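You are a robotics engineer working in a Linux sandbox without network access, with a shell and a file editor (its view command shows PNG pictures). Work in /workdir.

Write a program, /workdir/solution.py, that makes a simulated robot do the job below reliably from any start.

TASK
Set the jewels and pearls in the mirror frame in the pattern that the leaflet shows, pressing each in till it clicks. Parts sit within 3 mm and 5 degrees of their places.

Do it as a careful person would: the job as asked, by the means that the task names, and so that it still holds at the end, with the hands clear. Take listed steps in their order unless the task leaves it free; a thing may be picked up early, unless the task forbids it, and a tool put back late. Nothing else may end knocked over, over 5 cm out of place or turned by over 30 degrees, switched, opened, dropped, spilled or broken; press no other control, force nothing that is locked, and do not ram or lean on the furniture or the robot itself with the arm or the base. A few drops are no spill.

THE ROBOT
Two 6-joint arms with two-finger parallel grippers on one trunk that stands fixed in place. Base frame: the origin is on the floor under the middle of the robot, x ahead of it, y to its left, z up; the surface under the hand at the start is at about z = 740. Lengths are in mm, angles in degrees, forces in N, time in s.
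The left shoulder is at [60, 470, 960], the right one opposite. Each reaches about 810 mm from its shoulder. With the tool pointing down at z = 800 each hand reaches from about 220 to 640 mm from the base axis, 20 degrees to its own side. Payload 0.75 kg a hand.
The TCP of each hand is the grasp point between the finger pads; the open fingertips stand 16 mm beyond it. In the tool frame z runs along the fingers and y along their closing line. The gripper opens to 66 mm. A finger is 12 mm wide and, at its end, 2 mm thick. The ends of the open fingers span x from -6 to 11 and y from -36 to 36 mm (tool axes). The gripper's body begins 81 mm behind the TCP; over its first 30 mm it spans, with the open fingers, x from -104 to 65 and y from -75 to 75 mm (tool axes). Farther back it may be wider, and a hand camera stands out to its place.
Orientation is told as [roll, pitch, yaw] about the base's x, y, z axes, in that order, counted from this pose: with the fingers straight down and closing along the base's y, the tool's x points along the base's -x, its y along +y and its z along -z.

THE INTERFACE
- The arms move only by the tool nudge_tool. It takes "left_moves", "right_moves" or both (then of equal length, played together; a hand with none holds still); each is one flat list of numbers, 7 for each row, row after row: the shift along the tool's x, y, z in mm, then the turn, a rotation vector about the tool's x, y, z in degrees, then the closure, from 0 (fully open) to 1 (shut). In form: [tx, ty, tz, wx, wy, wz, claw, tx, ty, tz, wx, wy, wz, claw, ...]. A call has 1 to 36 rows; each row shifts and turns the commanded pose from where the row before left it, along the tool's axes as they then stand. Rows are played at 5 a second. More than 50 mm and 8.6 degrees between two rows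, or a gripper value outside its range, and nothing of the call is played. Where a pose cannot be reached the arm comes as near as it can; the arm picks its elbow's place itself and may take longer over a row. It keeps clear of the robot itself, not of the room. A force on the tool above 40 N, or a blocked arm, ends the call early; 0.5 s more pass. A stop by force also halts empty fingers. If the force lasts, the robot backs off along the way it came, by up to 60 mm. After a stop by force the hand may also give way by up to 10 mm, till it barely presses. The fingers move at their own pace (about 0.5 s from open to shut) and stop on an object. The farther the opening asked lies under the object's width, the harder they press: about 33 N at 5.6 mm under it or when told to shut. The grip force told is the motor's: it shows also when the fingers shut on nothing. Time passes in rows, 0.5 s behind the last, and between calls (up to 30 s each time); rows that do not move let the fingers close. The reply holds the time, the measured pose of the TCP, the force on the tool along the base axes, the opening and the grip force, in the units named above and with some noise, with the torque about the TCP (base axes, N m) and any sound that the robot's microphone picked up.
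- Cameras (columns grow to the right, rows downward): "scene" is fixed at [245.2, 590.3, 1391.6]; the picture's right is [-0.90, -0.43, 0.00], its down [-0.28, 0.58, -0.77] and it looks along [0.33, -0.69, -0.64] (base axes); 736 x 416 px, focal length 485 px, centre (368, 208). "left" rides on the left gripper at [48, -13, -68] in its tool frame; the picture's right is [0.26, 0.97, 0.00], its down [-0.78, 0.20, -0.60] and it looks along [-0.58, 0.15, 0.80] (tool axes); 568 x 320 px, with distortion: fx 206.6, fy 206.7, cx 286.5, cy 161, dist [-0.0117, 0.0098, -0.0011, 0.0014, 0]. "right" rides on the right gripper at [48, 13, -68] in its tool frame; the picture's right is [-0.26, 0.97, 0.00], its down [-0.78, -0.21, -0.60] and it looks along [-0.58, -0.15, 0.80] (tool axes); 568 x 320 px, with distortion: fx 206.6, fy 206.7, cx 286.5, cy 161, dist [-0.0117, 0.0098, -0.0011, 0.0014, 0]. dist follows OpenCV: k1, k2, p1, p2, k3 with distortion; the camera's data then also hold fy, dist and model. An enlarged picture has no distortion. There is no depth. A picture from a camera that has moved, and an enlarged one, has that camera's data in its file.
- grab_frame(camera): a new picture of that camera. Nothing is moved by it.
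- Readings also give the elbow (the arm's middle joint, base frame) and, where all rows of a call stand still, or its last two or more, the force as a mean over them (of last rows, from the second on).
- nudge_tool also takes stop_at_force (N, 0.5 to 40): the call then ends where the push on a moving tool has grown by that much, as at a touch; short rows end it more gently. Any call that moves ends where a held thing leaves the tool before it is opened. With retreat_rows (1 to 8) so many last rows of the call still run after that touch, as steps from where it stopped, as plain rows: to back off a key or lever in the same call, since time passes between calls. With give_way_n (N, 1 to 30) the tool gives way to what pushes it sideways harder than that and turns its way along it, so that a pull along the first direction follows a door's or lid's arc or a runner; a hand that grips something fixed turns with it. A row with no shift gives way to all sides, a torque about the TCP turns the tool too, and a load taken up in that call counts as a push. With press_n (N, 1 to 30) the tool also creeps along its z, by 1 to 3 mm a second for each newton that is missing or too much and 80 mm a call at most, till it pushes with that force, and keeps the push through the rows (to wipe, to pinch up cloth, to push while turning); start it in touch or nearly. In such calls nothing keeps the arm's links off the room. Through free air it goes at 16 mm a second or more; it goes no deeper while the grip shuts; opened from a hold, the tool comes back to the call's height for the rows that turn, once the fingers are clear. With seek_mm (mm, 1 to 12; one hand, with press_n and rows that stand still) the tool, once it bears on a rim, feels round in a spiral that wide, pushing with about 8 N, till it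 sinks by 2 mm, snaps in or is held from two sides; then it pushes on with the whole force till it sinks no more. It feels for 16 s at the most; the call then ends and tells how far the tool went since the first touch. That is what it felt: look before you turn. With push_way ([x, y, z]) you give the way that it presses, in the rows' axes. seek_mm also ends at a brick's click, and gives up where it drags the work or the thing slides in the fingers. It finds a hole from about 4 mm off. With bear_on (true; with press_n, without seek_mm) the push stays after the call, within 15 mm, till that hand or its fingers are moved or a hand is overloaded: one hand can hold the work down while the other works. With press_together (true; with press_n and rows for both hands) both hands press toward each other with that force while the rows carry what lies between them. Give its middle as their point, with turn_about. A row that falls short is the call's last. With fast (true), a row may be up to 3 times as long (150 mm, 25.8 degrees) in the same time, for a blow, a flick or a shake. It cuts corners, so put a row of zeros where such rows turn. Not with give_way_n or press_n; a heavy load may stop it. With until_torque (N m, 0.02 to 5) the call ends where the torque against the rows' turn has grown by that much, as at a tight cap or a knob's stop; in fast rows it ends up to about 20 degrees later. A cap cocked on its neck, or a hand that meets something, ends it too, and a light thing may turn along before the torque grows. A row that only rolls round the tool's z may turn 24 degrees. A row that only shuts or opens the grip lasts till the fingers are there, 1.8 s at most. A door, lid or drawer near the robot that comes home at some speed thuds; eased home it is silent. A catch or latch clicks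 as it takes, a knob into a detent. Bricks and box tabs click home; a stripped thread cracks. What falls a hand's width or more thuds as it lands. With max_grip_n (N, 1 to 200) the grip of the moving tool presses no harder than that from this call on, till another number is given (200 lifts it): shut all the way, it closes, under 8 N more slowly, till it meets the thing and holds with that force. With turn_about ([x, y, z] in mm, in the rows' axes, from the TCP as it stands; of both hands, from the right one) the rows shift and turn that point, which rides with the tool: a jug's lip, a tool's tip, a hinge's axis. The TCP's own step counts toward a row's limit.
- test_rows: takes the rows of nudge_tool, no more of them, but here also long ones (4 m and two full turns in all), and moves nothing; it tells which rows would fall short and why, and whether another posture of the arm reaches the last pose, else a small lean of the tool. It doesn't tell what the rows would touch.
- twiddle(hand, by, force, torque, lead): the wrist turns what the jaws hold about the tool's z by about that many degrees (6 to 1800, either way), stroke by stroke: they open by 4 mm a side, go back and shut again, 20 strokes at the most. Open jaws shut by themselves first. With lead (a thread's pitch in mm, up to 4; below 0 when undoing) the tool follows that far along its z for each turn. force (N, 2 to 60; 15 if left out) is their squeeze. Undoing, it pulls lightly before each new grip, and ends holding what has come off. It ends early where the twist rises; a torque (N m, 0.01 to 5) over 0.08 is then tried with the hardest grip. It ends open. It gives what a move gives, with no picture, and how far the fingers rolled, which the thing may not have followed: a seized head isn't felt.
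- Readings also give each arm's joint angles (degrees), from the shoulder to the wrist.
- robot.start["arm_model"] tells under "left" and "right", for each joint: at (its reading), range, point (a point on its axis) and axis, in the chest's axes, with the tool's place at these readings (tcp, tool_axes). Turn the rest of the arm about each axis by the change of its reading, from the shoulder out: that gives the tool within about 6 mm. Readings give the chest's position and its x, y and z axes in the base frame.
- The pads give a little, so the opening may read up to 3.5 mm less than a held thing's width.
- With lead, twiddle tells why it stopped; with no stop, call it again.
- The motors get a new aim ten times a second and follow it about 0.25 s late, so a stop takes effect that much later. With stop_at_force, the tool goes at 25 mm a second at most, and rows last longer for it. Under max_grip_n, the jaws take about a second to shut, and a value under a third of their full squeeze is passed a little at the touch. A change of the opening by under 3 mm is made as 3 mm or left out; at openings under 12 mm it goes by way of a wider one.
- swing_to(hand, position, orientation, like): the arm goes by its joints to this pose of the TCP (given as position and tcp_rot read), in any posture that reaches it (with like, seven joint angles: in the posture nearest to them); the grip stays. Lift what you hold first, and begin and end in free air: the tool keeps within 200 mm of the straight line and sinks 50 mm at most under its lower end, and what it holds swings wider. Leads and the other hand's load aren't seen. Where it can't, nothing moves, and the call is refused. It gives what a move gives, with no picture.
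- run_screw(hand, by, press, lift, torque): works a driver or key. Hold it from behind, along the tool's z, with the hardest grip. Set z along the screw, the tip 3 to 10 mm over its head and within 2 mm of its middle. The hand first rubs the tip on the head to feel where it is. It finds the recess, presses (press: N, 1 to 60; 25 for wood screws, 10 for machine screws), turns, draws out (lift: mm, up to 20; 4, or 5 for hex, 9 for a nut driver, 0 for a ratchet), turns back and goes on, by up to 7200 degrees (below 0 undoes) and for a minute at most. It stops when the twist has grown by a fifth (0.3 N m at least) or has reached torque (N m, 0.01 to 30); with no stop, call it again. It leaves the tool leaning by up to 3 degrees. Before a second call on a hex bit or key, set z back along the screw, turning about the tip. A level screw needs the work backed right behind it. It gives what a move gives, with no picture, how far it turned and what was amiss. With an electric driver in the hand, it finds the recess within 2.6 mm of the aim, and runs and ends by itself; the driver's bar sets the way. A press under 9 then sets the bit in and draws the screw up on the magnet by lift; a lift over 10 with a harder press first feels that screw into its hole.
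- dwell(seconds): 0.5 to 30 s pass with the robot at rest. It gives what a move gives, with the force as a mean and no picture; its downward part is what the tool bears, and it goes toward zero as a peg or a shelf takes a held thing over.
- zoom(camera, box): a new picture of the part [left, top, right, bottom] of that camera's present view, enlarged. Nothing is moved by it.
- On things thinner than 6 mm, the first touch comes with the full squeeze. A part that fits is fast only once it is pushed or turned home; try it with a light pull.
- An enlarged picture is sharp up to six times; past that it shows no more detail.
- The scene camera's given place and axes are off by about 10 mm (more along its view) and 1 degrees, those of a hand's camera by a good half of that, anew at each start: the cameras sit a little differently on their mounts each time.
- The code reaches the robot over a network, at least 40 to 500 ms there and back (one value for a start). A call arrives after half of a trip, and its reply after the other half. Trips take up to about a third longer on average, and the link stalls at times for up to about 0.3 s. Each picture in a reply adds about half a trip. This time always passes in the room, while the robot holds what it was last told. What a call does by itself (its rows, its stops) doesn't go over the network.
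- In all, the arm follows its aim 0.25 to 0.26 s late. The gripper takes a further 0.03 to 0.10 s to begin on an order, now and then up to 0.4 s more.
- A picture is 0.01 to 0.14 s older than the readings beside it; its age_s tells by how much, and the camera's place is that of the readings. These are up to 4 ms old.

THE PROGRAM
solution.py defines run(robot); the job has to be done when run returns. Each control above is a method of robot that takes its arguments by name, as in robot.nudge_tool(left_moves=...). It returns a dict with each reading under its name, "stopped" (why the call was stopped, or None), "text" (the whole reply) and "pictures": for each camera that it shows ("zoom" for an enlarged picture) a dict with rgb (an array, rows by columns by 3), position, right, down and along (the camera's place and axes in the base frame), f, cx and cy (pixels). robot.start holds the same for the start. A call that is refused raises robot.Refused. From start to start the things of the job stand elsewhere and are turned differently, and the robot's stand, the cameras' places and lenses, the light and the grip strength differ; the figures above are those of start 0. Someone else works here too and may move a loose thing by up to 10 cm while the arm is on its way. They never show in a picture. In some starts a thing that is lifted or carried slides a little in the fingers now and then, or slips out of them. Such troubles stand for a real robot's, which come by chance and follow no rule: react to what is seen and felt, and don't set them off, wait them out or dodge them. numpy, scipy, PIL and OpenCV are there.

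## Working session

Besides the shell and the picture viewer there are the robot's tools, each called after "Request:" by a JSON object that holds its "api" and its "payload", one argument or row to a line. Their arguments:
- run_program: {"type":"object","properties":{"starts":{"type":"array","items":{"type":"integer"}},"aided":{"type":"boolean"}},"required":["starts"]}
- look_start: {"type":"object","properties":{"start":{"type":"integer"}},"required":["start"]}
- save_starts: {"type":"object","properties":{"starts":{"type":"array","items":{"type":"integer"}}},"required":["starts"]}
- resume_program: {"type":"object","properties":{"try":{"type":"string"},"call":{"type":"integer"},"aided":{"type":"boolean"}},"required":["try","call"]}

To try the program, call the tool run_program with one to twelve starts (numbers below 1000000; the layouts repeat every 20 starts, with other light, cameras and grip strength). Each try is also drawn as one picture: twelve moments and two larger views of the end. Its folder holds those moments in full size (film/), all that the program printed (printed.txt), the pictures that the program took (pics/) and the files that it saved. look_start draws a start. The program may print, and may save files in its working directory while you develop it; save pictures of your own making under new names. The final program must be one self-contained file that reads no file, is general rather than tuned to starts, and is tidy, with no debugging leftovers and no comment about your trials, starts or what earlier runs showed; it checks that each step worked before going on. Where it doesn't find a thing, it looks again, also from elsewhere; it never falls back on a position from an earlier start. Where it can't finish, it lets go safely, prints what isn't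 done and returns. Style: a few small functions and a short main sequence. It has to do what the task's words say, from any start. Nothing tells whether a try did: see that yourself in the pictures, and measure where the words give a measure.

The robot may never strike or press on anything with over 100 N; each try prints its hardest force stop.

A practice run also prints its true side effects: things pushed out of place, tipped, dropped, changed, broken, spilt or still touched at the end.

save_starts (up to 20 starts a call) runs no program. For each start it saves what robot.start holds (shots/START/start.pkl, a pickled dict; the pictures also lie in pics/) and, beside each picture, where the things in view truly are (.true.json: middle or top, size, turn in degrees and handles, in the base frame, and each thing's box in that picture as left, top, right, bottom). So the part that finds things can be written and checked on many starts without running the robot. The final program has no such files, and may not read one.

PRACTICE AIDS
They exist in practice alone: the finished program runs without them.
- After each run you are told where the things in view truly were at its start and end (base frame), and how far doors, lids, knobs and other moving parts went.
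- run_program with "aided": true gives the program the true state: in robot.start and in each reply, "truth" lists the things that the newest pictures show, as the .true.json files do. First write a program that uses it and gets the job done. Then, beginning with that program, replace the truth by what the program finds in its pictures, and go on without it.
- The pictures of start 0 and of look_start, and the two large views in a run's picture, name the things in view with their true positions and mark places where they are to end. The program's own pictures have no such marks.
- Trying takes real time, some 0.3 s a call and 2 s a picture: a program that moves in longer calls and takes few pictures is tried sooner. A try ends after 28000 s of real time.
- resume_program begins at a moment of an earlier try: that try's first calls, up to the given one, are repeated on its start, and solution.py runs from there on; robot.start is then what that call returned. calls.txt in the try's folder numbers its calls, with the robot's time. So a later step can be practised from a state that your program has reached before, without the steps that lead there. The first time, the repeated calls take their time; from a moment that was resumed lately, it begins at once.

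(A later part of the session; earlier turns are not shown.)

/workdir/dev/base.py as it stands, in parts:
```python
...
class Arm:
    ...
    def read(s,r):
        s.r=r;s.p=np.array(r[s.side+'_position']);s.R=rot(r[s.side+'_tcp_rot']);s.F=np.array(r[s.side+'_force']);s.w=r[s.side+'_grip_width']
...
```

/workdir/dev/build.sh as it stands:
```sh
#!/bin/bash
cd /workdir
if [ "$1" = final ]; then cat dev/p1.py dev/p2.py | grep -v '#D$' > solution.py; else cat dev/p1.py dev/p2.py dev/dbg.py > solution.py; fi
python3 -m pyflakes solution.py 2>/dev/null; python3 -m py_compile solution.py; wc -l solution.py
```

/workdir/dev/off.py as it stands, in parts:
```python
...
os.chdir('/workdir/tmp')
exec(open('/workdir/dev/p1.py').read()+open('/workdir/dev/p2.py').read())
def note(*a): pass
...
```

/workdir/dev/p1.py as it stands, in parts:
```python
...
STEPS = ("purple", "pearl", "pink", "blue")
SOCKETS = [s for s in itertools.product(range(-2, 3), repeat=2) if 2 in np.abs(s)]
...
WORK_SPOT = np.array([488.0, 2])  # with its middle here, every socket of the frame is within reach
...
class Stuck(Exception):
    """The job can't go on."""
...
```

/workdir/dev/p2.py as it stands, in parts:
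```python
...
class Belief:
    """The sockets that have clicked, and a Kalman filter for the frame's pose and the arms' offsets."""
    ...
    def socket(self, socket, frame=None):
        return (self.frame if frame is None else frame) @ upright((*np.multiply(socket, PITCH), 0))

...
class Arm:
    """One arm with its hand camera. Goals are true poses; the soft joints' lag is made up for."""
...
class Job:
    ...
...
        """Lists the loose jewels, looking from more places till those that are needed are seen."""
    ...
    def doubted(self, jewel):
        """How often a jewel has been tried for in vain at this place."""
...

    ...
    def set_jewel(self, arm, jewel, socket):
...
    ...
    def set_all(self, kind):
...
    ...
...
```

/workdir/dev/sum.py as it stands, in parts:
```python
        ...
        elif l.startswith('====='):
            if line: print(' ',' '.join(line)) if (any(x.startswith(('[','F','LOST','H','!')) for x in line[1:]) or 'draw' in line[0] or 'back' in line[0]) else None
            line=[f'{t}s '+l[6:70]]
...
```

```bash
                break
            way = unit(rest)
            goal = shifted(contact.command, moved + min(norm(rest), 7) * way)
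            went = self.play([(self.loaded(goal, force * way - down * UP, way), 8)])
            step = (self.tip - start) * [1, 1, 0] - moved
            if not went or norm(step) > 20:
                break
            moved = moved + step
            force, down = force + 1.5 * (norm(step) < 3), min(down + (self.tip[2] > start[2] + 1.5), 12)
        self.play([(shifted(contact.command, (self.tip - start) * [1, 1, 0]), 10)])
        return moved

    def look(self, centre=None, radius=None):
        """A picture of the whole view, or of the surroundings of a point, with the fingers masked."""
        true, size = self.true, np.array(self.camera["rgb"].shape[1::-1])
        middle, half = size / 2, size[1] / 2
        if centre is not None:
            middle = View(self.camera, true @ self.mount).project(centre)
            half = self.camera["f"] * radius / max(apply(inv(true @ self.mount), centre)[2], 30)
        view = View(zoom(self.robot, self.side, middle, half), true @ self.mount)
        view.tool = true  #D
        for sign in (-1, 1):
            view.hide(apply(true, finger_shape(sign, self.width, range(0, 80, 6))))
            view.hide(apply(true, finger_shape(sign, self.width, range(46, 80, 6), 0.42)))
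        return view

    def park(self, x=265, height=65):
        self.travel(tool_pose((x, self.sign * 330, TABLE + height), -self.sign * 40, 0), TABLE + 60)

    def calibrate(self):
        """Measures where the camera truly sits on the hand."""
        for x, height in ((265, 60), (290, 55), (240, 80), (320, 100)):
            self.park(x, height)
            view = self.look(apply(self.true, (2, 0, TIP[2])), 30)
            view.free[:], view.T, view.eye = 1, self.mount, self.mount[:3, 3]
            mount = find_mount(view, self.width)
            if mount is not None and norm(mount[:3, 3] - self.mount[:3, 3]) < 20:
                self.mount = mount
                note("mount", mount[:3, 3])  #D
                return
        raise Stuck(f"the {self.side} camera doesn't make out its fingertips")


# ---------------------------------------------------------------- the job

class Job:
    def __init__(self, robot):
        self.robot, self.belief = robot, Belief()
        self.arms = [Arm(robot, side, self.belief) for side in ("left", "right")]
        self.active, self.scene_error, self.origin = None, np.zeros(3), None
        self.pattern, self.filled, self.loose, self.misses = {}, set(), [], []

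    @property
    def ground(self):
        return self.belief.x[2] - RIM_HEIGHT

    @property
    def safe(self):
        return self.belief.x[2] + CARRY_HEIGHT

    def seated(self, socket):
        return Jewel(self.pattern[socket], shifted(self.belief.socket(socket), -SEAT_DEPTH * UP))

    def on_frame(self, place):
        return abs(apply(inv(self.belief.frame), place)[:2]).max() < HALF_FRAME

    def use(self, arm):
        """Gets the other arm out of the way."""
        if self.active not in (None, arm):
            self.active.park()
        self.active = arm

    # ---- looking

    def scene(self, centre=None, radius=None):
        """The scene camera's picture, or an enlarged part of it round a point."""
        T = shifted(camera_pose(self.robot.start["pictures"]["scene"]), self.scene_error)
        if centre is None:
            return View(self.robot.grab_frame(camera="scene")["pictures"]["scene"], T)
        whole = View(self.robot.start["pictures"]["scene"], T)
        return View(zoom(self.robot, "scene", whole.project(centre), whole.f * radius / norm(centre - whole.eye)), T)

    def lookouts(self, spots=(None,)):
        """Wide views of the work: the scene camera's of these spots, then each hand's from high up."""
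        self.use(None)
        for spot in spots:
            yield self.scene(spot, 210)
        for (x, y, azimuth, tilt), arm in itertools.product(((530, 230, -15, 4), (480, 90, -25, 16)), self.arms):
            self.use(arm)
            arm.opening = OPEN
            arm.travel(tool_pose((x, arm.sign * y, TABLE + 150), arm.sign * azimuth, tilt), self.safe)
            yield arm.look()

    def read_leaflet(self):
        for view in self.lookouts():
            for spot in colourful_spots(view):
                pattern = read_pattern(View(zoom(self.robot, self.active.side if self.active else "scene", spot, 65)))
                if pattern:
                    self.pattern = pattern
                    note("pattern", [pattern[s] for s in SOCKETS])  #D
                    return
        raise Stuck("the leaflet's pattern can't be read")

    def locate_frame(self):
        for view in self.lookouts():
            frame = find_frame(view, self.belief.x[2] - SEAT_DEPTH)
            if frame is not None:
                self.belief.place_frame(frame)
                self.belief.doubt_frame(8, 3)
                return
        raise Stuck("the frame can't be found")

    def see_frame(self, arm, view, guess=None):
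        """Fits the rims in a hand's view and learns from it: the frame as it lies by the hand, or None."""
        true, sensitivity, play = arm.predict()
        tip, frame, H = apply(true, TIP), self.belief.frame, np.zeros((6, 34))
        H[:3, :3], H[:, arm.slot] = np.eye(3), -sensitivity
        H[:, 3] = np.r_[np.radians(np.cross(UP, tip - frame[:3, 3])), UP]
        for socket in self.filled:
            shape = SHAPES[self.pattern[socket]] * [1.04, 1.04, 1] - 0.7 * SEAT_DEPTH * UP
            view.hide(apply(self.belief.socket(socket, guess), shape))
        cov = H @ self.belief.P @ H.T + play
        if guess is None:
            found = fit_frame(view, frame, tip, 2 * cov + spread(1.5, 1.5, 1, 0.4, 0.4, 0.4))
        else:
            found = fit_frame(view, guess, tip, spread(6, 6, 6, 3, 3, 3))
        surprise = difference(found.pose, frame, apply(inv(frame), tip))
        note("   frame", surprise, found.support, picture(view, found.pose))  #D
        if found.support < 0.39:
            return None
        noise = inv(found.information + 1e-3 * np.eye(6))
        if surprise @ inv(cov + noise) @ surprise > 25:
            self.belief.doubt_frame(norm(surprise[:2]) / 2, abs(surprise[5]) / 2)
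        self.belief.learn(H, surprise, play + noise)
        return arm.true @ inv(true) @ found.pose

    def sight_frame(self, arm):
        """Finds the frame afresh with a hand's camera, from above and then from close by."""
        self.use(arm)
        for attempt, (back, height) in enumerate(((50, 90), (10, 70), (80, 120), (30, 100), (0, 110))):
            if attempt == 3:
                self.locate_frame()
                self.use(arm)
            self.visit(arm, back, height)
            if self.see_frame(arm, arm.look()) is None:
                self.belief.doubt_frame(5, 2)
                view = arm.look()
                guess = find_frame(view, self.belief.x[2] - SEAT_DEPTH)
                if guess is None:
                    continue
                quarters = round((self.belief.x[3] - heading(guess[:, 0])) / 90)
                if self.see_frame(arm, view, guess @ upright(SEAT_DEPTH * UP, 90 * quarters)) is None:
                    continue
            self.visit(arm, 40 - 10 * attempt, CARRY_HEIGHT)
            if self.see_frame(arm, arm.look()) is not None:
                return
        raise Stuck("the hand's camera doesn't make out the frame")

    def visit(self, arm, back, height):
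        """Takes the hand over the frame, on the line from its middle to the shoulder."""
        way = unit((self.belief.x[:3] - arm.shoulder) * [1, 1, 0])
        for tilt, more in sorted(itertools.product(TILTS, (0, 30, 60, 90)), key=sum):
            T = tool_pose(self.belief.x[:3] - (back + more) * way + height * UP, heading(way), tilt)
            if arm.strain(shifted(T, SAG * UP)) < 2:
                return arm.travel(T, self.safe)
        raise Stuck("the frame is out of reach")

    def see_jewel(self, arm, jewel, cov, yaws=(0,), view=None):
        """The jewel as the hand's camera finds it near the given pose, or None."""
        view = view or arm.look(apply(jewel.pose, 9 * UP), 22 + 3 * np.sqrt(cov[0, 0]))
        found = fit_jewel(view, jewel.kind, jewel.pose, cov, yaws)
        if found.support < 0.3:
            wider = fit_jewel(view, jewel.kind, jewel.pose, 9 * cov, yaws)
            found = wider if wider.support > found.support + 0.06 else found
        note("   jewel", found.pose[:3, 3], found.step, found.support, "in hand", (inv(arm.true) @ found.pose)[:3, 3], picture(view, None, [(jewel.kind, found.pose)]), truth(self.robot, jewel.kind, arm, False))  #D
        return Jewel(jewel.kind, found.pose) if found.support > 0.2 else None

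    def spot(self, view):
        """Brings the list of loose jewels up to date with what a view shows."""
        found = [Jewel(kind, upright(place, self.belief.x[3])) for kind, place in find_jewels(view, self.ground)
                 if view.faces(place) and not self.on_frame(place)]
        found = [j for j in found if not any(same(j, self.seated(s), 35) for s in self.filled)]
        self.loose = found + [j for j in self.loose if not any(same(j, f) for f in found)
                              and (self.on_frame(j.pose[:3, 3]) or not view.shows(j.pose[:3, 3]))]
        note("   spot", len(self.loose), [(j.kind[:2], *j.pose[:2, 3].round().astype(int).tolist()) for j in found], picture(view, None))  #D

    def survey(self, kinds):
        """Lists the loose jewels, looking from more places till those that are needed are seen."""
        needed = Counter(kind for s, kind in self.pattern.items() if kind in kinds and s not in self.filled)
        self.loose, spots = [], [np.array([530, y, self.ground]) for y in (0, 250, -250)]
        for count, view in enumerate(self.lookouts(spots), 1):
            self.spot(view)
            if count >= len(spots) and not needed - Counter(j.kind for j in self.loose if not self.doubted(j)):
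                return

    def doubted(self, jewel):
        """How often a jewel has been tried for in vain at this place."""
        return sum(same(j, jewel, 20) for j in self.misses)

    # ---- planning

    def stances(self, arm, jewel, opening):
        """For each tilt, the best way to pinch a jewel, clear of the frame and the other jewels."""
        radial, yaw = heading(jewel.pose[:3, 3] - arm.shoulder), heading(jewel.pose[:, 0])
        if jewel.kind == "purple":
            azimuths = radial + (yaw - radial) % 90 - np.array([0, 90])
        else:
            azimuths = radial + np.array([0, -15, 15, -30, 30, -45, 45])
        hand = np.vstack([finger_shape(s, opening, (0, 8, 16, 24)) for s in (-1, 1)]
                         + [[[66, y - arm.sign * 13, -55] for y in (-22, 0, 22)]])
        others = self.loose + [self.seated(s) for s in self.filled]
        tops = np.array([j.pose[:3, 3] + 21 * UP for j in others if gap(j.pose, jewel.pose) > 15]
                        + [self.belief.socket(np.multiply(s, 1.08))[:3, 3] - 3 * UP for s in SOCKETS])

        def rate(azimuth, tilt):
            T = pinch_pose(jewel.pose, Stance(0, azimuth, tilt))
            offsets = apply(T, hand)[:, None] - tops
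            room = np.maximum(norm(offsets[..., :2], axis=-1) - 13, offsets[..., 2]).min()
            strain = max(arm.strain(T), arm.strain(shifted(T, CARRY_HEIGHT * UP)))
            return Stance(strain + tilt / 2 + tilt ** 2 / 60 + 0.06 * abs(azimuth - radial) + 3 * max(0, 4 - room),
                          azimuth, tilt)

        return [min(rate(azimuth, tilt) for azimuth in azimuths) for tilt in TILTS]

    def easiest(self, T):
        """The stance and arm that bring shut fingertips to T most easily."""
        options = [(min(self.stances(arm, Jewel(None, T), 0)), arm) for arm in self.arms]
        return min(options, key=lambda option: option[0].cost - 3 * (option[1] is self.active))

    def carry_plan(self, arm, jewel, socket):
        """The cost and the two stances, of equal tilt, to take the jewel and to set it in the socket."""
        placed = Jewel(jewel.kind, self.belief.socket(socket))
        pairs = zip(self.stances(arm, jewel, WIDE), self.stances(arm, placed, LOOSE))
        return min((min(a.cost + b.cost, TOO_FAR), a, b) for a, b in pairs)

    def moves(self, kind):
        """The cheapest pairing of this kind's loose jewels and empty sockets, in the order to do it in."""
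        jewels = [j for j in self.loose if j.kind == kind]
        sockets = [s for s in SOCKETS if self.pattern[s] == kind and s not in self.filled]
        costs = np.array([[[self.carry_plan(arm, j, s)[0] for arm in self.arms] for s in sockets] for j in jewels])
        doubts = np.array([[100 * self.doubted(j)] for j in jewels])
        moves = [Move(costs[j, s].min(), self.arms[costs[j, s].argmin()], jewels[j], sockets[s])
                 for j, s in zip(*linear_sum_assignment(costs.min(2) + doubts))]
        return sorted(moves, key=lambda m: (m.cost == TOO_FAR, not self.on_frame(m.jewel.pose[:3, 3]),
                                            m.arm is not self.active, -m.cost))

    def slide_plan(self, socket, wanted):
        """The cost, shift, stance and arm to slide the frame by a socket without turning it much."""
        hook = self.belief.socket(socket)
        line = unit(hook[:3, 3] - self.belief.x[:3])
        straight = (wanted @ line) * line
        shift = wanted if line @ unit(wanted) > 0.9 else straight
        stance, arm = max(self.easiest(hook), self.easiest(shifted(hook, shift)), key=lambda option: option[0])
        return norm(wanted - straight) + 0.2 * stance.cost, socket, shift, stance, arm

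    # ---- handling

    def approach(self, arm, jewel, socket):
        """Takes the open hand near the jewel and finds it there: the jewel as it stands now, or None."""
        T = pinch_pose(jewel.pose, self.carry_plan(arm, jewel, socket)[1])
        arm.opening = WIDE
        arm.travel(shifted(T, (self.safe + 6 - apply(T, TIP)[2]) / T[2, 2] * T[:3, 2]), self.safe)
        self.spot(arm.look())
        jewel = min((j for j in self.loose if same(j, jewel, 35)), key=lambda j: gap(j.pose, jewel.pose), default=jewel)
        self.loose = [j for j in self.loose if not same(j, jewel)]
        askew = 6 if self.on_frame(jewel.pose[:3, 3]) else 0.7
        return self.see_jewel(arm, jewel, spread(4, 4, 2, askew, askew, 8), YAWS[jewel.kind])

    def take(self, arm, jewel, socket):
        """Picks the jewel up, to be set in the socket: its pose in the hand and the stance there, or None."""
        jewel = self.approach(arm, jewel, socket)
        if jewel is None:
            return None
        cost, stance, setting = self.carry_plan(arm, jewel, socket)
        note("take", jewel.kind, cost, stance, setting)  #D
        if cost == TOO_FAR:
            return None
        arm.settle(pinch_pose(jewel.pose, stance), 14, 4, tries=1)
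        for attempt in range(5):
            jewel = self.see_jewel(arm, jewel, spread(2, 2, 1.5, 0.7, 0.7, 2))
            if jewel is None:
                return None
            T = pinch_pose(jewel.pose, stance)
            miss = difference(T, arm.true, TIP)
            note("   miss", miss)  #D
            if norm(miss[:2]) < 1.6 + 0.3 * attempt and abs(miss[2] + 0.5) < 1.4 + 0.2 * attempt:
                break
            arm.settle(T, 3, 1.2, tries=3)
            arm.lower(apply(T, TIP)[2])
        arm.grip(0)
        if not arm.holding:
            return None
        self.origin = arm.true
        jewel = self.see_jewel(arm, jewel, spread(1.5, 1.5, 1, 0.7, 0.7, 6)) or jewel
        return inv(arm.true) @ jewel.pose, setting

    def aim(self, arm, kind, held, socket, stance):
        """Holds the jewel just over its socket: its pose in the hand and the socket's pose, or None if it's lost."""
        goal, height = self.belief.socket(socket), 12
        for attempt in range(6):
            tolerance, tries = (0.7, 5) if height < 12 else (4, 1)
            arm.settle(setting_pose(kind, held, goal, stance), height, tolerance, tries)
            if not arm.holding:
                return None
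            view = arm.look(apply(arm.true @ held, 5 * UP), 36)
            jewel = self.see_jewel(arm, Jewel(kind, arm.true @ held), spread(1, 1, 1, 1, 1, 2), view=view)
            held = inv(arm.true) @ jewel.pose if jewel else held
            frame = self.see_frame_past(arm, kind, held, view if height < 12 else arm.look())
            if frame is None:
                self.belief.doubt_frame(3, 1)
                frame = self.see_frame_past(arm, kind, held, arm.look())
            if frame is None:
                self.sight_frame(arm)
                goal, height = self.belief.socket(socket), 12
                arm.travel(setting_pose(kind, held, goal, stance), self.safe, 25)
                continue
            goal = self.belief.socket(socket, frame)
            aside, over = arm.miss(setting_pose(kind, held, goal, stance))
            _m = inv(goal) @ arm.true @ held  #D
            note("   foot", _m[:3, 3], np.degrees(_m[:2, 2]), "aside", aside, "grip height", apply(inv(held), TIP))  #D
            if height < 12 and norm(aside[:2]) < 0.75 + 0.1 * attempt and over < 11:
                return held, goal
            height = 5
        return (held, goal) if height < 12 else None

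    def see_frame_past(self, arm, kind, held, view):
        view.hide(apply(arm.true @ held, SHAPES[kind] * 1.05))
        return self.see_frame(arm, view)

    def insert(self, arm, socket, held, stance):
        """Stands the held jewel in its socket, presses it and lets go; False if it didn't get there."""
        kind = self.pattern[socket]
        arm.travel(setting_pose(kind, held, self.belief.socket(socket), stance), self.safe, 25)
        for _ in range(3):
            arm.rise(self.belief.x[2] + 12)
            aimed = arm.holding and self.aim(arm, kind, held, socket, stance)
            if not aimed:
                return False
            held, goal = aimed
            contact = arm.touch(apply(setting_pose(kind, held, goal, stance), TIP)[2] - 2)
            note("   touched", (inv(goal) @ arm.true @ held)[:3, 3])  #D
            arm.push(contact, 9)
            self.belief.doubt_frame(1.5, 0.6)
            note("   sunk", (inv(goal) @ arm.true @ held)[:3, 3], truth(self.robot, kind, arm))  #D
            if (inv(goal) @ arm.true @ held)[2, 3] < -1.2 or socket in self.belief.clicked:
                break
            arm.push(contact, 0)
        self.press(arm, contact, socket, 24)
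        note("   pressed", socket in self.belief.clicked, truth(self.robot, kind, arm))  #D
        arm.opening = LOOSE
        arm.push(contact, 0)
        return True

    def press(self, arm, contact, socket, limit):
        """Pushes harder and harder till the socket clicks or the force is at its limit, then eases off."""
        for force in range(16, 46, 4):
            if socket in self.belief.clicked or arm.load > limit or not arm.push(contact, force):
                break
        arm.push(contact, 7)

    def press_home(self, socket):
        """Presses on a jewel that sits in its socket with the shut fingertips."""
        stance, arm = self.easiest(self.belief.socket(socket))
        top = SHAPES[self.pattern[socket]][:, 2].max() - 2
        self.use(arm)
        arm.opening = LOOSE
        arm.travel(pinch_pose(self.belief.socket(socket), stance, top), self.safe)
        arm.settle(pinch_pose(self.belief.socket(socket), stance, top), 10, 4, tries=1)
        T = pinch_pose(self.belief.socket(socket, self.see_frame(arm, arm.look())), stance, top)
        arm.opening = 0
        arm.settle(T, 5, 1)
        contact = arm.touch(apply(T, TIP)[2])
        self.press(arm, contact, socket, 30)
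        note("   pressed home", socket in self.belief.clicked, picture(arm.look(arm.tip, 40), None))  #D
        self.belief.doubt_frame(1.5, 0.6)
        arm.rise(self.safe)

    def let_go(self, arm):
        """Puts back what the hand still holds, opens it and lifts it clear."""
        if arm.holding:
            arm.travel(self.origin, self.safe, 25)
            arm.settle(self.origin, 6, 2, tries=2)
            arm.touch(apply(self.origin, TIP)[2])
        arm.grip(max(arm.width, LOOSE))
        arm.rise(self.safe)

    def set_jewel(self, arm, jewel, socket):
        """Takes one jewel to its socket and presses it in. One that doesn't click counts as loose again."""
        self.use(arm)
        note("=====", arm.side, jewel.kind, jewel.pose[:2, 3], socket)  #D
        taken = self.take(arm, jewel, socket)
        if taken is None:
            self.misses.append(jewel)
        if taken is None or not self.insert(arm, socket, *taken):
            note("LOST", truth(self.robot, None, arm), picture(arm.look(), None))  #D
            return self.let_go(arm)
        self.filled.add(socket)
        arm.rise(self.safe)
        for doubtful in sorted(self.filled - self.belief.clicked):
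            for _ in range(3):
                if doubtful not in self.belief.clicked:
                    self.press_home(doubtful)
        self.loose += [self.seated(s) for s in self.filled - self.belief.clicked]
        self.filled &= self.belief.clicked
        note("RESULT", socket, socket in self.filled, truth(self.robot, jewel.kind, arm))  #D

    def set_all(self, kind):
        """Fills all sockets of one kind, trying again for jewels that were missed or lost."""
        wanted, slid = {s for s in SOCKETS if self.pattern[s] == kind}, False
        for _ in range(len(wanted) + 8):
            if wanted <= self.filled:
                return
            if not any(j.kind == kind and not self.doubted(j) for j in self.loose):
                self.survey([kind])
            moves = self.moves(kind) if any(j.kind == kind for j in self.loose) else []
            if moves and moves[-1].cost == TOO_FAR and not slid:
                self.slide_frame(WORK_SPOT, 5)
                slid = True
            elif moves and moves[0].cost < TOO_FAR:
                self.set_jewel(*moves[0][1:])
            else:
                self.misses += [move.jewel for move in moves]
        if not wanted <= self.filled:
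            raise Stuck(f"not every {kind} jewel could be set")

    def slide_frame(self, goal, tolerance):
        """Hooks the shut fingers into an empty socket and slides the frame's middle to the goal."""
        for attempt in range(5):
            wanted = np.r_[goal - self.belief.x[:2], 0]
            note("===== slide", wanted, self.belief.x[:4])  #D
            if norm(wanted) < tolerance:
                return
            _, socket, shift, stance, arm = min(self.slide_plan(s, wanted) for s in SOCKETS if s not in self.filled)
            note("   hook", socket, shift, stance, arm.side)  #D
            self.use(arm)
            arm.opening = LOOSE
            arm.travel(pinch_pose(self.belief.socket(socket), stance), self.safe)
            hook = self.belief.socket(socket, self.see_frame(arm, arm.look()))
            arm.opening = 0
            arm.settle(pinch_pose(hook, stance, -SEAT_DEPTH), 9, 2.5)
            moved = arm.shove(arm.touch(hook[2, 3] - SEAT_DEPTH), shift + HOOK_PLAY * unit(shift), 6 + attempt)
            self.belief.x[:2] += moved[:2] * (1 - HOOK_PLAY / max(norm(moved), HOOK_PLAY))
            self.belief.doubt_frame(6, 3)
            arm.rise(self.safe)
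            arm.opening = LOOSE
            self.sight_frame(arm)

    def get_ready(self):
        """Measures the cameras, reads the leaflet and finds the frame; gives the frame's place."""
        for arm in self.arms:
            arm.calibrate()
        self.read_leaflet()
        self.locate_frame()
        rough = self.belief.frame
        for arm in self.arms:
            self.sight_frame(arm)
        self.scene_error = (self.belief.frame - rough)[:3, 3] * [1, 1, 0]
        return self.belief.x[:2].copy()


def setting_pose(kind, held, goal, stance):
    """The tool's pose, near the stance's azimuth, that stands the held jewel on the goal."""
    spin = stance.azimuth - heading((goal @ inv(held))[:, 1]) + 90
    spin = 90 * round(spin / 90) if kind == "purple" else spin
    return goal @ upright((0, 0, 0), spin) @ inv(held)


def run(robot):
    job = Job(robot)
    try:
        home = job.get_ready()
        job.slide_frame(WORK_SPOT, 9)
        job.survey(STEPS)
        for kind in STEPS[:-1]:
            job.set_all(kind)
        job.slide_frame(home, 25)
        job.set_all(STEPS[-1])
    except (Stuck, robot.Refused) as reason:
        print(f"Stopped: {reason}. Sockets not done: {sorted(set(SOCKETS) - job.belief.clicked)}")
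        note("! Stopped", reason)  #D
    with suppress(Stuck, robot.Refused):
        if job.active:
            job.let_go(job.active)
        job.use(None)
    note("END", sorted(set(SOCKETS) - job.belief.clicked), job.belief.x[:4], truth(robot, None, None), picture(job.scene(job.belief.x[:3], 150), None))  #D
EOF
python3 - <<'EOF'
p='/workdir/dev/p1.py'; s=open(p).read()
s=s.replace("import itertools\nfrom collections import Counter, namedtuple\n","import itertools\nimport re\nfrom collections import Counter, namedtuple\nfrom contextlib import suppress\n")
s=s.replace("WORK_SPOT = np.array([495.0, 0])","WORK_SPOT = np.array([488.0, 2])")
s=s.replace("WIDE, LOOSE = 46.0, 33.0  # openings to go round a jewel and to let it go\n",
"OPEN, WIDE, LOOSE = 66.0, 46.0, 33.0  # openings: the full one, to go round a jewel, to let it go\nHOOK_PLAY = 9.0  # of shut fingertips in a socket\nTOO_FAR = 500.0  # the cost of a move that can't be made\n")
s=s.replace("TABLE = 740.0\n","TABLE = 740.0\nSAG = 22.0  # by how much the tool may hang under its command\n")
s=s.replace('Stance = namedtuple("Stance", "cost azimuth tilt")\n','Stance = namedtuple("Stance", "cost azimuth tilt")\nMove = namedtuple("Move", "cost arm jewel socket")\nContact = namedtuple("Contact", "command z")\n')
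s=s.replace('''def apply(T, points):''','''def same(a, b, within=28):
    return a.kind == b.kind and gap(a.pose, b.pose) < within


def apply(T, points):''')
s=s.replace('''def difference(A, B, point):''','''def nudged(tool, step):
    return stepped(tool, step, apply(tool, TIP))


def difference(A, B, point):''')
s=s.replace('''    def shows(self, place):
        """Whether a jewel standing there would be in plain view."""
        steep = norm(place[:2] - self.eye[:2]) < 2.7 * (self.eye[2] - place[2])
        return steep and self.sample(place + np.array([ring(14, 0, 8), ring(14, 20, 8)]))[1].all()
''','''    def faces(self, place):
        """Whether the camera looks down on the place steeply enough to tell where it is."""
        return norm(place[:2] - self.eye[:2]) < 2.7 * (self.eye[2] - place[2])

    def shows(self, place):
        """Whether a jewel standing there would be in plain view."""
        return self.faces(place) and self.sample(place + np.array([ring(14, 0, 8), ring(14, 20, 8)]))[1].all()
''')
open(p,'w').write(s)
EOF
dev/build.sh
cat > dev/m12.py <<'EOF'
exec(open('/workdir/dev/off.py').read())
st=pickle.load(open(sorted(glob.glob('/workdir/shots/*/start.pkl'))[0],'rb'))
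class R: start=st
job=Job(R)
job.belief.x[2]=763
L,Rr=job.arms
job.pattern={s:'pearl' for s in SOCKETS}
for x,y in [(x,y) for x in (483,488,493,498) for y in (-8,-3,2,7)]+[(546,-27),(555,-10),(560,-35)]:
    job.belief.x[:2]=x,y
    out=[]
    for arm,kind,p,s in ((L,'pearl',(615,155),(0,-2)),(L,'pearl',(550,275),(0,-2)),(Rr,'pink',(550,-295),(2,0)),(L,'pink',(485,275),(2,0)),(L,'purple',(550,155),(-2,-2)),(Rr,'purple',(615,-295),(2,-2)),(L,'blue',(485,155),(1,2)),(Rr,'blue',(550,-175),(-2,1)),(Rr,'blue',(550,-235),(1,-2))):
        c,a,b=job.carry_plan(arm,Jewel(kind,upright((*p,749))),s)
        out.append('%3.0f t%2d'%(c,a.tilt))
    print(x,y,*out,sep=' | ')
job.belief.x[:2]=555,-10
t=time.time()
print(sorted((job.slide_plan(s,np.array([-67.,12,0])) for s in SOCKETS),key=lambda p:p[0])[:3],time.time()-t)
job.belief.x[:2]=488,0
job.filled=set(SOCKETS)-{(1,2),(1,-2),(-2,1),(-2,-1)}
for p in sorted((job.slide_plan(s,np.array([67.,-10,0])) for s in SOCKETS if s not in job.filled),key=lambda p:p[0]): print(p[:4],p[4].side)
for (x,y,az,t) in ((530, 230, -15, 4), (480, 90, -25, 16)):
    T=tool_pose((x,y,TABLE+150),az,t); print(L.strain(T),L.slack(T),L.strain(shifted(T,22*UP)))
EOF
python3 dev/m12.py
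```

```text
1272 solution.py
483 | -8 |  79 t34 |  80 t34 |  63 t30 |  73 t32 |  52 t26 |  37 t20 |  13 t10 |  10 t 8 |   7 t 6
483 | -3 |  77 t34 |  77 t34 |  65 t30 |  71 t32 |  47 t24 |  37 t20 |  10 t 8 |  13 t10 |  10 t 8
483 | 2 |  70 t32 |  72 t32 |  70 t32 |  66 t30 |  43 t22 |  41 t22 |  10 t 8 |  13 t10 |  10 t 8
483 | 7 |  67 t32 |  69 t32 |  72 t32 |  64 t30 |  42 t22 |  42 t22 |   7 t 6 |  17 t12 |  13 t10
488 | -8 |  85 t36 |  85 t36 |  66 t30 |  78 t34 |  54 t26 |  37 t20 |  13 t10 |  13 t10 |  10 t 8
488 | -3 |  79 t34 |  79 t34 |  70 t32 |  73 t32 |  52 t26 |  41 t22 |  13 t10 |  13 t10 |  10 t 8
488 | 2 |  76 t34 |  77 t34 |  73 t32 |  71 t32 |  47 t24 |  42 t22 |  10 t 8 |  17 t12 |  13 t10
488 | 7 |  69 t32 |  71 t32 |  78 t34 |  66 t30 |  42 t22 |  47 t24 |  10 t 8 |  17 t12 |  13 t10
493 | -8 |  87 t36 |  87 t36 |  71 t32 |  84 t36 |  59 t28 |  41 t22 |  17 t12 |  13 t10 |  10 t 8
493 | -3 |  84 t36 |  85 t36 |  73 t32 |  78 t34 |  53 t26 |  46 t24 |  13 t10 |  17 t12 |  13 t10
493 | 2 |  78 t34 |  79 t34 |  78 t34 |  76 t34 |  49 t24 |  47 t24 |  13 t10 |  17 t12 |  13 t10
493 | 7 |  75 t34 |  76 t34 |  80 t34 |  71 t32 |  47 t24 |  52 t26 |  10 t 8 |  21 t14 |  17 t12
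498 | -8 | 500 t16 | 500 t 0 |  73 t32 |  86 t36 |  61 t28 |  46 t24 |  17 t12 |  13 t10 |  13 t10
498 | -3 |  86 t36 |  87 t36 |  78 t34 |  84 t36 |  58 t28 |  47 t24 |  17 t12 |  17 t12 |  13 t10
498 | 2 |  83 t36 |  84 t36 |  81 t34 |  79 t34 |  53 t26 |  52 t26 |  13 t10 |  21 t14 |  17 t12
498 | 7 |  77 t34 |  78 t34 |  86 t36 |  76 t34 |  48 t24 |  54 t26 |  13 t10 |  21 t14 |  17 t12
546 | -27 | 500 t16 | 500 t 0 | 500 t 0 | 500 t 0 | 500 t 2 |  76 t32 |  51 t26 |  21 t14 |  29 t18
555 | -10 | 500 t16 | 500 t 0 | 500 t 0 | 500 t 0 | 500 t 2 | 500 t 2 |  51 t26 |  33 t20 |  39 t22
560 | -35 | 500 t16 | 500 t 0 | 500 t 0 | 500 t 0 | 500 t 2 |  84 t34 |  66 t30 |  25 t16 |  33 t20
[(13.68, (-2, 0), array([-67.,  12.,   0.]), Stance(cost=8.4, azimuth=47.93718040611134, tilt=12), <__main__.Arm object at 0x7f022ab2b610>), (20.243517939831523, (-2, 1), array([-67.,  12.,   0.]), Stance(cost=5.066666666666666, azimuth=-46.667947460003944, tilt=8), <__main__.Arm object at 0x7f02141b2f90>), (38.890872965260115, (-2, 2), array([-39.5,  39.5,   0. ]), Stance(cost=0.0, azimuth=-43.824826863164944, tilt=0), <__main__.Arm object at 0x7f02141b2f90>)] 0.7210092544555664
(22.352372321831357, (-2, 1), array([ 57.6, -28.8,  -0. ]), Stance(cost=6.666666666666667, azimuth=-48.51485071358649, tilt=10)) left
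(39.92091614182968, (-2, -1), array([49.6, 24.8, -0. ]), Stance(cost=5.066666666666666, azimuth=48.83191759394372, tilt=8)) right
(56.467819175328124, (1, -2), array([ 17.4, -34.8,   0. ]), Stance(cost=5.066666666666666, azimuth=39.79955085739546, tilt=8)) right
(65.41209108532728, (1, 2), array([ 9.4, 18.8,  0. ]), Stance(cost=5.066666666666666, azimuth=-37.860858906946014, tilt=8)) left
0.0 65.36963155712829 0.0
0.0 70.56691337172617 0.0
```

```bash
cd /workdir; python3 - <<'EOF'
p='/workdir/dev/p2.py'; s=open(p).read()
a=s.index("    def set_all(self, kind):"); b=s.index("    def slide_frame(")
s=s[:a]+'''    def set_all(self, kind, leave=()):
        """Fills the sockets of one kind, but for those to leave; tries again for jewels that were missed or lost."""
        wanted, slid = {s for s in SOCKETS if self.pattern[s] == kind and s not in leave}, False
        for _ in range(len(wanted) + 8):
            if wanted <= self.filled:
                return
            if not any(j.kind == kind and not self.doubted(j) for j in self.loose):
                self.survey([kind])
            moves = [move for move in self.moves(kind) if move.socket in wanted]
            if moves and moves[-1].cost == TOO_FAR and not slid:
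                self.slide_frame(WORK_SPOT, 5)
                slid = True
            elif moves and moves[0].cost < TOO_FAR:
                self.set_jewel(*moves[0][1:])
            else:
                self.loose = [j for j in self.loose if j.kind != kind]
        if not wanted <= self.filled:
            raise Stuck(f"not every {kind} jewel could be set")

'''+s[b:]
s=s.replace('''        sockets = [s for s in SOCKETS if self.pattern[s] == kind and s not in self.filled]
        costs =''','''        sockets = [s for s in SOCKETS if self.pattern[s] == kind and s not in self.filled]
        if not jewels:
            return []
        costs =''')
s=s.replace('''        for kind in STEPS[:-1]:
            job.set_all(kind)
''','''        hooks = job.nearest_sockets(STEPS[-1])[:2]
        for kind in STEPS:
            job.set_all(kind, leave=hooks)
''')
s=s.replace('''    def slide_plan(self''','''    def nearest_sockets(self, kind):
        return sorted((s for s in SOCKETS if self.pattern[s] == kind), key=lambda s: self.belief.socket(s)[0, 3])

    def slide_plan(self''')
open(p,'w').write(s)
EOF
dev/build.sh
```

```text
1278 solution.py
```

Request:
{"api": "run_program", "payload": {
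  "starts": [7,11],
  "aided": true
}}

```text
start 7: the program ran to its end; ended at 1056 s after 837 calls; force stops 1, the hardest at 40 N; side effects: none; picture: runs/012_start7/film.png
truly, at the start (base frame, mm): square purple jewel middle [485.0, 215.0, 758.0], turned -90.0 degrees; dome pearl middle [615.0, -235.0, 759.0], turned -90.0 degrees; round pink jewel middle [485.0, 275.0, 758.0], turned -90.0 degrees; dome pearl middle [615.0, 275.0, 759.0], turned -90.0 degrees; square purple jewel middle [550.0, 155.0, 758.0], turned -90.0 degrees; round blue jewel middle [550.0, -175.0, 758.0], turned -90.0 degrees; round blue jewel middle [485.0, 155.0, 758.0], turned -90.0 degrees; dome pearl middle [550.0, 275.0, 759.0], turned -90.0 degrees; dome pearl middle [550.0, 215.0, 759.0], turned -90.0 degrees; round pink jewel middle [550.0, -295.0, 758.0], turned -90.0 degrees; round pink jewel middle [485.0, -295.0, 758.0], turned -90.0 degrees; square purple jewel middle [615.0, -295.0, 758.0], turned -90.0 degrees; round blue jewel middle [550.0, -235.0, 758.0], turned -90.0 degrees; round blue jewel middle [485.0, -235.0, 758.0], turned -90.0 degrees; square purple jewel middle [615.0, 215.0, 758.0], turned -90.0 degrees; mirror frame middle [571.0, -10.0, 756.0], turned -90.0 degrees
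truly, at the end (base frame, mm): square purple jewel middle [487.0, 55.0, 769.0], turned -180.0 degrees; dome pearl middle [647.0, -65.0, 770.0], turned -53.0 degrees; round pink jewel middle [527.0, 55.0, 769.0], turned -112.0 degrees; dome pearl middle [567.0, -105.0, 770.0], turned -155.0 degrees; square purple jewel middle [647.0, 55.0, 769.0], turned -90.0 degrees; round blue jewel middle [487.0, 15.0, 769.0], turned -90.0 degrees; round blue jewel middle [607.0, 55.0, 769.0], turned -92.0 degrees; dome pearl middle [487.0, -25.0, 770.0], turned -126.0 degrees; dome pearl middle [567.0, 55.0, 770.0], turned -106.0 degrees; round pink jewel middle [647.0, -25.0, 769.0], turned -33.0 degrees; round pink jewel middle [527.0, -105.0, 769.0], turned -67.0 degrees; square purple jewel middle [647.0, -105.0, 769.0], turned -91.0 degrees; round blue jewel middle [607.0, -105.0, 769.0], turned -75.0 degrees; dome pearl middle [647.0, 15.0, 770.0], turned -129.0 degrees; round blue jewel middle [487.0, -65.0, 769.0], turned -76.0 degrees; square purple jewel middle [487.0, -105.0, 769.0], turned -180.0 degrees

start 11: the program ran to its end; ended at 882 s after 763 calls; force stops 0; side effects: none; picture: runs/012_start11/film.png
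truly, at the start (base frame, mm): square purple jewel middle [485.0, 215.0, 758.0], turned -90.0 degrees; dome pearl middle [615.0, -235.0, 759.0], turned -90.0 degrees; round pink jewel middle [485.0, 275.0, 758.0], turned -90.0 degrees; dome pearl middle [615.0, 275.0, 759.0], turned -90.0 degrees; square purple jewel middle [550.0, 155.0, 758.0], turned -90.0 degrees; round blue jewel middle [550.0, -175.0, 758.0], turned -90.0 degrees; round blue jewel middle [485.0, 155.0, 758.0], turned -90.0 degrees; dome pearl middle [550.0, 275.0, 759.0], turned -90.0 degrees; dome pearl middle [550.0, 215.0, 759.0], turned -90.0 degrees; round pink jewel middle [550.0, -295.0, 758.0], turned -90.0 degrees; round pink jewel middle [485.0, -295.0, 758.0], turned -90.0 degrees; square purple jewel middle [615.0, -295.0, 758.0], turned -90.0 degrees; round blue jewel middle [550.0, -235.0, 758.0], turned -90.0 degrees; dome pearl middle [615.0, 155.0, 759.0], turned -90.0 degrees; round blue jewel middle [485.0, -235.0, 758.0], turned -90.0 degrees; square purple jewel middle [615.0, 215.0, 758.0], turned -90.0 degrees
truly, at the end (base frame, mm): square purple jewel middle [495.0, 47.0, 769.0], turned 180.0 degrees; dome pearl middle [653.0, -76.0, 770.0], turned -68.0 degrees; round pink jewel middle [535.0, 46.0, 769.0], turned -108.0 degrees; dome pearl middle [654.0, 4.0, 770.0], turned -111.0 degrees; square purple jewel middle [655.0, 44.0, 769.0], turned -91.0 degrees; round blue jewel middle [494.0, 7.0, 769.0], turned -73.0 degrees; round blue jewel middle [615.0, 44.0, 769.0], turned -74.0 degrees; dome pearl middle [575.0, 45.0, 770.0], turned -111.0 degrees; dome pearl middle [494.0, -33.0, 770.0], turned -115.0 degrees; round pink jewel middle [654.0, -36.0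, 769.0], turned -22.0 degrees; round pink jewel middle [532.0, -114.0, 769.0], turned -61.0 degrees; square purple jewel middle [652.0, -116.0, 769.0], turned -91.0 degrees; round blue jewel middle [612.0, -116.0, 769.0], turned -72.0 degrees; dome pearl middle [572.0, -115.0, 770.0], turned -111.0 degrees; round blue jewel middle [493.0, -73.0, 769.0], turned -76.0 degrees; square purple jewel middle [492.0, -113.0, 769.0], turned 178.0 degrees
```

```bash
cd /workdir; sed -i "s/'draw' in line\[0\] or 'back' in line\[0\]/'slide' in line[0]/" dev/sum.py; python3 dev/sum.py 012; for s in 7 11; do echo "## $s"; awk '/===== slide/{n++} n==3{print} ' runs/012_start$s/out.txt | grep -v "^.travel\|^.rise\|^.settle" | cut -c1-140 | head -40; done
```

```text
## 012_start7
  25s slide [-70.6   3.8   0. ] [558.6  -1.8 765.7  -0.2]
  62s slide [-6.1  4.7  0. ] [494.1  -2.7 766.    0.1]
  66s left purple [618.9 228.7] (-2, -2) [.push@136 ce on the tool passed its limit at 40 N (the readings are fr] F purp(409,-88,770 y-179 t2) HT
  895s slide [70.  -1.9  0. ] [488.6   0.1 765.3  -0.1]
  933s slide [11.9 28.4  0. ] [546.7 -30.2 765.2   1.7]
  968s slide [-9.7 15.5  0. ] [568.3 -17.3 765.1   0.6]
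  1014s right blue [ 486.7 -227.3] (-2, -1) T ! END [] [568.5 -17.1 764.9   0.6]
## 012_start11
  26s slide [-75.3  10.3   0. ] [563.3  -8.3 764.7  -0.5]
  47s slide [-71.9  12.5   0. ] [559.9 -10.5 764.9   0.3]
  83s slide [1.1 2.7 0. ] [486.9  -0.7 765.7  -4.1]
  306s right pearl [ 387.7 -331.7] (0, -2) LOST
  532s right pink [ 554.2 -288.5] (2, 0) F pink(555,-7,770 y-24 t2) HT
  670s left blue [487.4 162.3] (1, 2) F blue(521,75,770 y-84 t1) HT
  732s slide [ 86.9 -11.1   0. ] [476.4   2.8 764.2  -2.8]
  769s slide [12.3 32.9  0. ] [551.  -41.2 764.4   0.4]
  801s slide [-12.2  19.9   0. ] [575.4 -28.1 764.3  -0.2]
  839s right blue [ 490.2 -228. ] (-2, -1) T ! END [] [575.4 -28.2 764.4  -0.1]
## 7
===== slide [70.  -1.9  0. ] [488.6   0.1 765.3  -0.1]
   hook (-2, 1) [ 56.7 -28.5  -0. ] (7 az-48 t10) left
   frame [-1.   1.3 -0.2  0.1  0.2  0. ] 0.53 d176
.touch l 905 tip [406.8  42.6 770.1] lag [-0.5  2.1  1.3 -0.  -0.1 -0.1] F [-8.   8.8  2.2] w 0.00
.touch l 906 tip [407.3  41.9 770.4] lag [ 0.5  0.8  4.1 -0.5 -0.3 -0. ] F [-1.6  2.4  2.1] w 0.00
.touch l 906 tip [406.3  43.1 767.9] lag [ 0.1  1.4  4.  -0.3 -0.3 -0.1] F [-2.9  2.7  2.2] w 0.00
.touch l 907 tip [405.   44.7 764.7] lag [-0.7  2.2  3.3 -0.1 -0.  -0.1] F [-7.   8.2  1.7] w 0.00
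.touch l 908 tip [404.5  45.  761.7] lag [-0.8  1.9  2.8 -0.1 -0.  -0.1] F [-5.2  6.2  2.2] w 0.00
.touch l 909 tip [405.1  44.5 761.6] lag [ 0.4  0.8  5.2 -0.5 -0.3 -0.1] F [-1.5  2.1  2. ] w 0.00
.shove l 910 tip [410.8  41.1 761.2] lag [-9.6 -0.1  1.3  0.4  0.7 -0.4] F [-14.1  13.8   5.8] w 0.00
.shove l 911 tip [410.9  39.7 761. ] lag [-15.6   1.4   1.1   1.2   1.4  -1. ] F [-20.2  21.4  11.2] w 0.00
.shove l 912 tip [412.8  37.8 761. ] lag [-18.5  -0.5  -0.1   1.1   1.7  -1.2] F [-17.   17.3   8.9] w 0.00
.shove l 913 tip [417.2  33.4 761.1] lag [-21.   -4.7  -1.1   0.8   1.6  -1.5] F [-18.6  17.5   6.3] w 0.00
.shove l 914 tip [421.8  29.4 761.1] lag [-21.8  -5.9  -0.9   0.6   1.6  -1.6] F [-17.9  16.5   5.9] w 0.00
.shove l 915 tip [426.5  25.2 761.2] lag [-22.9  -7.8  -0.6   0.5   1.4  -1.8] F [-18.7  18.3   8.2] w 0.00
.shove l 916 tip [431.4  21.7 761.4] lag [-24.2  -9.2  -0.1   0.4   1.1  -1.7] F [-17.7  16.    6.1] w 0.00
.shove l 917 tip [434.3  19.2 761.1] lag [-27.6 -10.4  -0.3   0.7   1.3  -2. ] F [-21.9  17.5   9.2] w 0.00
.shove l 918 tip [437.6  17.  761. ] lag [-28.4 -12.   -0.1   0.5   1.4  -2.3] F [-21.3  17.6   8.5] w 0.00
.shove l 918 tip [441.  15. 761.] lag [-29.5 -13.7   0.1   0.3   1.5  -2.6] F [-21.8  17.2   8.2] w 0.00
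.shove l 919 tip [444.1  13.1 761.1] lag [-30.9 -15.6   0.5   0.1   1.4  -2.8] F [-21.   16.5   6.7] w 0.00
.shove l 920 tip [447.1  11.6 760.9] lag [-32.3 -17.6   0.6   0.2   1.5  -2.7] F [-23.4  18.1   8.2] w 0.00
.shove l 921 tip [450.   10.2 760.9] lag [-33.6 -19.8   0.9   0.1   1.5  -3. ] F [-22.2  19.3   8.6] w 0.00
.shove l 922 tip [453.3   8.9 761.1] lag [-34.3 -22.2   1.4  -0.    1.4  -3.1] F [-22.3  16.1   5.9] w 0.00
.shove l 923 tip [456.6   8.3 761. ] lag [-37.  -26.1   1.8  -0.2   1.4  -3.5] F [-21.8  15.3   7.3] w 0.00
.shove l 924 tip [458.4   8.2 761. ] lag [-39.3 -28.3   2.2  -0.    1.6  -3.9] F [-24.1  16.    7.6] w 0.00
.shove l 925 tip [462.5   9.3 761.1] lag [-45.2 -35.3   1.9  -0.4   2.   -4.5] F [-21.1  11.7   5.8] w 0.00
.shove l 926 tip [469.8  12.4 760.9] lag [-41.9 -34.6   1.9  -0.7   1.7  -4.3] F [-23.   13.6   6.5] w 0.00
.shove l 928 tip [470.   12.6 761.2] lag [-0.7  0.8  1.   0.2 -0.  -0.1] F [ 10.6 -11.6   3.9] w 0.00
   frame [ 1.1 -4.4  1.4 -0.  -0.1  1.9] 0.52 d177
   frame [-0.5  0.  -0.5  0.1  0.2 -0. ] 0.55 d178
## 11
===== slide [1.1 2.7 0. ] [486.9  -0.7 765.7  -4.1]
   spot 16 [('pu', 499, 215), ('pu', 561, 155), ('pu', 614, -287), ('pu', 626, 213), ('pe', 565, 216), ('pe', 566, 276), ('pe', 618, -228), 
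   spot 17 [('pu', 499, 215), ('pu', 561, 155), ('pu', 626, 213), ('pe', 565, 216), ('pe', 566, 276), ('pe', 627, 156), ('pe', 630, 275), ('
   spot 18 [('pu', 555, 152), ('pu', 615, -287), ('pe', 388, -332), ('pe', 618, -228), ('pi', 489, -286), ('pi', 552, -287), ('bl', 490, -22
===== left purple [555.4 152. ] (2, 2)
   spot 18 [('pu', 553, 159), ('pe', 553, 284), ('pe', 555, 223), ('pe', 618, 287), ('pe', 626, 161)] d015
   jewel [551.4 158.6 754.5] [-1.3  0.1  2.8 -0.2  0.   5.4] 0.68 in hand [18.6 -4.4 80.7] d016 purp(550,155,758 y-90 t0)
take purple 47.24 (24 az1 t24) (24 az-4 t24)
   jewel [551.3 158.5 754.1] [-0.1 -0.  -0.4 -0.2  0.1 -0.2] 0.59 in hand [19.1  2.2 33. ] d017 purp(550,155,758 y-90 t0)
   miss [ -4.7   1.7 -13.9   0.6   1.2   0.2]
.lower l 98 tip [550.9 158.1 761.4] lag [-0.7  8.7 -7.6  1.4  0.3  0. ] F [-7.9  6.1  2.9] w 46.00
   jewel [551.6 158.5 753. ] [ 0.3  0.  -1.1 -0.4 -0.  -0.6] 0.55 in hand [10.4  0.4 24. ] d018 purp(550,155,758 y-90 t0)
   miss [-0.7  0.4 -1.9 -0.3  0.4 -0.2]
.grip l 99 tip [551.9 158.1 760.9] lag [ 0.3  8.6 -8.1  1.5  0.3  0.1] F [-5.3  4.6  2.4] w 22.10
   jewel [551.5 157.9 753.6] [-0.1 -0.6  0.6 -0.2 -0.1  0.3] 0.55 in hand [10.9 -0.1 22.5] d019 purp(550,155,759 y-90 t0)
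   jewel [578.   71.5 780. ] [ 1.3  0.3 -0.6 -0.2 -0.  -0.4] 0.47 in hand [10.   0.2 23.7] d020 purp(574,68,785 y-95 t1)
   frame [-7.9  2.6  1.9 -0.5 -0.2  1.7] 0.54 d021
   foot [13.7 -3.7 12.4] [-0.6  0.7] aside [-10.9   2.1   0.   -0.   -0.2   2.1] grip height [-0.8 -0.4  8. ]
   jewel [566.9  77.7 771. ] [ 0.5  0.1 -0.4 -0.  -0.1  0.4] 0.52 in hand [ 9.7  0.4 24.3] d022 purp(562,71,778 y-93 t1)
   frame [-0.6  0.2  0.8 -0.  -0.3  0.2] 0.58 d023
   foot [ 1.9 -1.1  4.6] [-0.1  0.3] aside [-0.9  0.2  0.  -0.  -0.2 -0.3] grip height [-1.3 -0.5  8.5]
   jewel [566.4  77.  773.2] [-0.1 -0.1  0.  -0.3  0.1  0.1] 0.58 in hand [ 9.8  0.3 24.2] d024 purp(561,71,780 y-93 t1)
   frame [-0.4 -0.3  0.4 -0.  -0.2  0.1] 0.58 d025
   foot [ 1.4 -1.4  7. ] [-0.4  0.7] aside [ 0.2 -0.   0.   0.3 -0.1  0.3] grip height [-1.3 -0.4  8.4]
.touch l 120 tip [564.5  77.6 778.6] lag [-0.1  8.6 -9.   1.6  0.4 -0.2] F [-11.9  10.9   2. ] w 21.80
.touch l 121 tip [564.9  77.2 777.6] lag [ 0.9  7.8 -7.4  1.4  0.1 -0. ] F [-4.4  6.   3.1] w 21.80
.touch l 121 tip [564.8  77.5 775.2] lag [ 1.2  7.5 -7.3  1.2 -0.1  0.1] F [ 3.6 -4.1  1.7] w 21.80
.touch l 122 tip [564.5  79.2 771.6] lag [ 1.4  8.7 -8.5  1.5 -0.   0.2] F [-9.9 10.3  1.8] w 21.80
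.touch l 123 tip [564.6  79.1 771.3] lag [ 2.1  8.2 -6.3  1.4 -0.3  0.3] F [ 4.1 -3.3  2.6] w 21.80
.touch l 124 tip [564.4  79.2 770.7] lag [ 2.4  7.7 -4.4  1.3 -0.4 -0.1] F [-4.9  4.6  4.6] w 21.80
   touched [ 0.6  0.9 -3.8]
.push l 126 tip [564.5  79.1 770.3] lag [ 9.6  3.7  7.8  0.3 -2.1 -0.4] F [ 3.4 -2.2  7.2] w 21.80
   sunk [ 0.7  0.9 -4.2] purp(561,73,770 y-93 t1)
.push l 127 tip [564.6  79.2 770.1] lag [16.1 -0.2 20.8 -0.7 -3.6 -0.8] F [-1.1  2.4 14.3] w 21.80
.push l 129 tip [564.5  79.2 769.9] lag [19.8 -2.5 27.9 -1.2 -4.5 -0.9] F [ 0.3  1.7 18. ] w 21.80
.push l 130 tip [564.3  79.3 769.7] lag [23.4 -4.9 34.9 -1.8 -5.1 -0.9] F [-1.3  4.2 18.5] w 22.10
.push l 132 tip [564.7  79.1 768.6] lag [27.6 -7.5 40.9 -2.5 -5.9 -1. ] F [12.3 -9.8 22. ] w 22.10 heard: snap
.push l 134 tip [564.4  79.4 768.9] lag [ 7.6  5.   4.8  0.6 -1.4  0.1] F [ 9.2 -9.4  8.4] w 22.10
   pressed True purp(561,73,769 y-93 t0)
.push l 136 tip [562.5  79.8 764.8] lag [ -0.4   9.2 -12.6   1.9   0.6   0.1] F [-11.3  10.2   0.7] w 33.00
```

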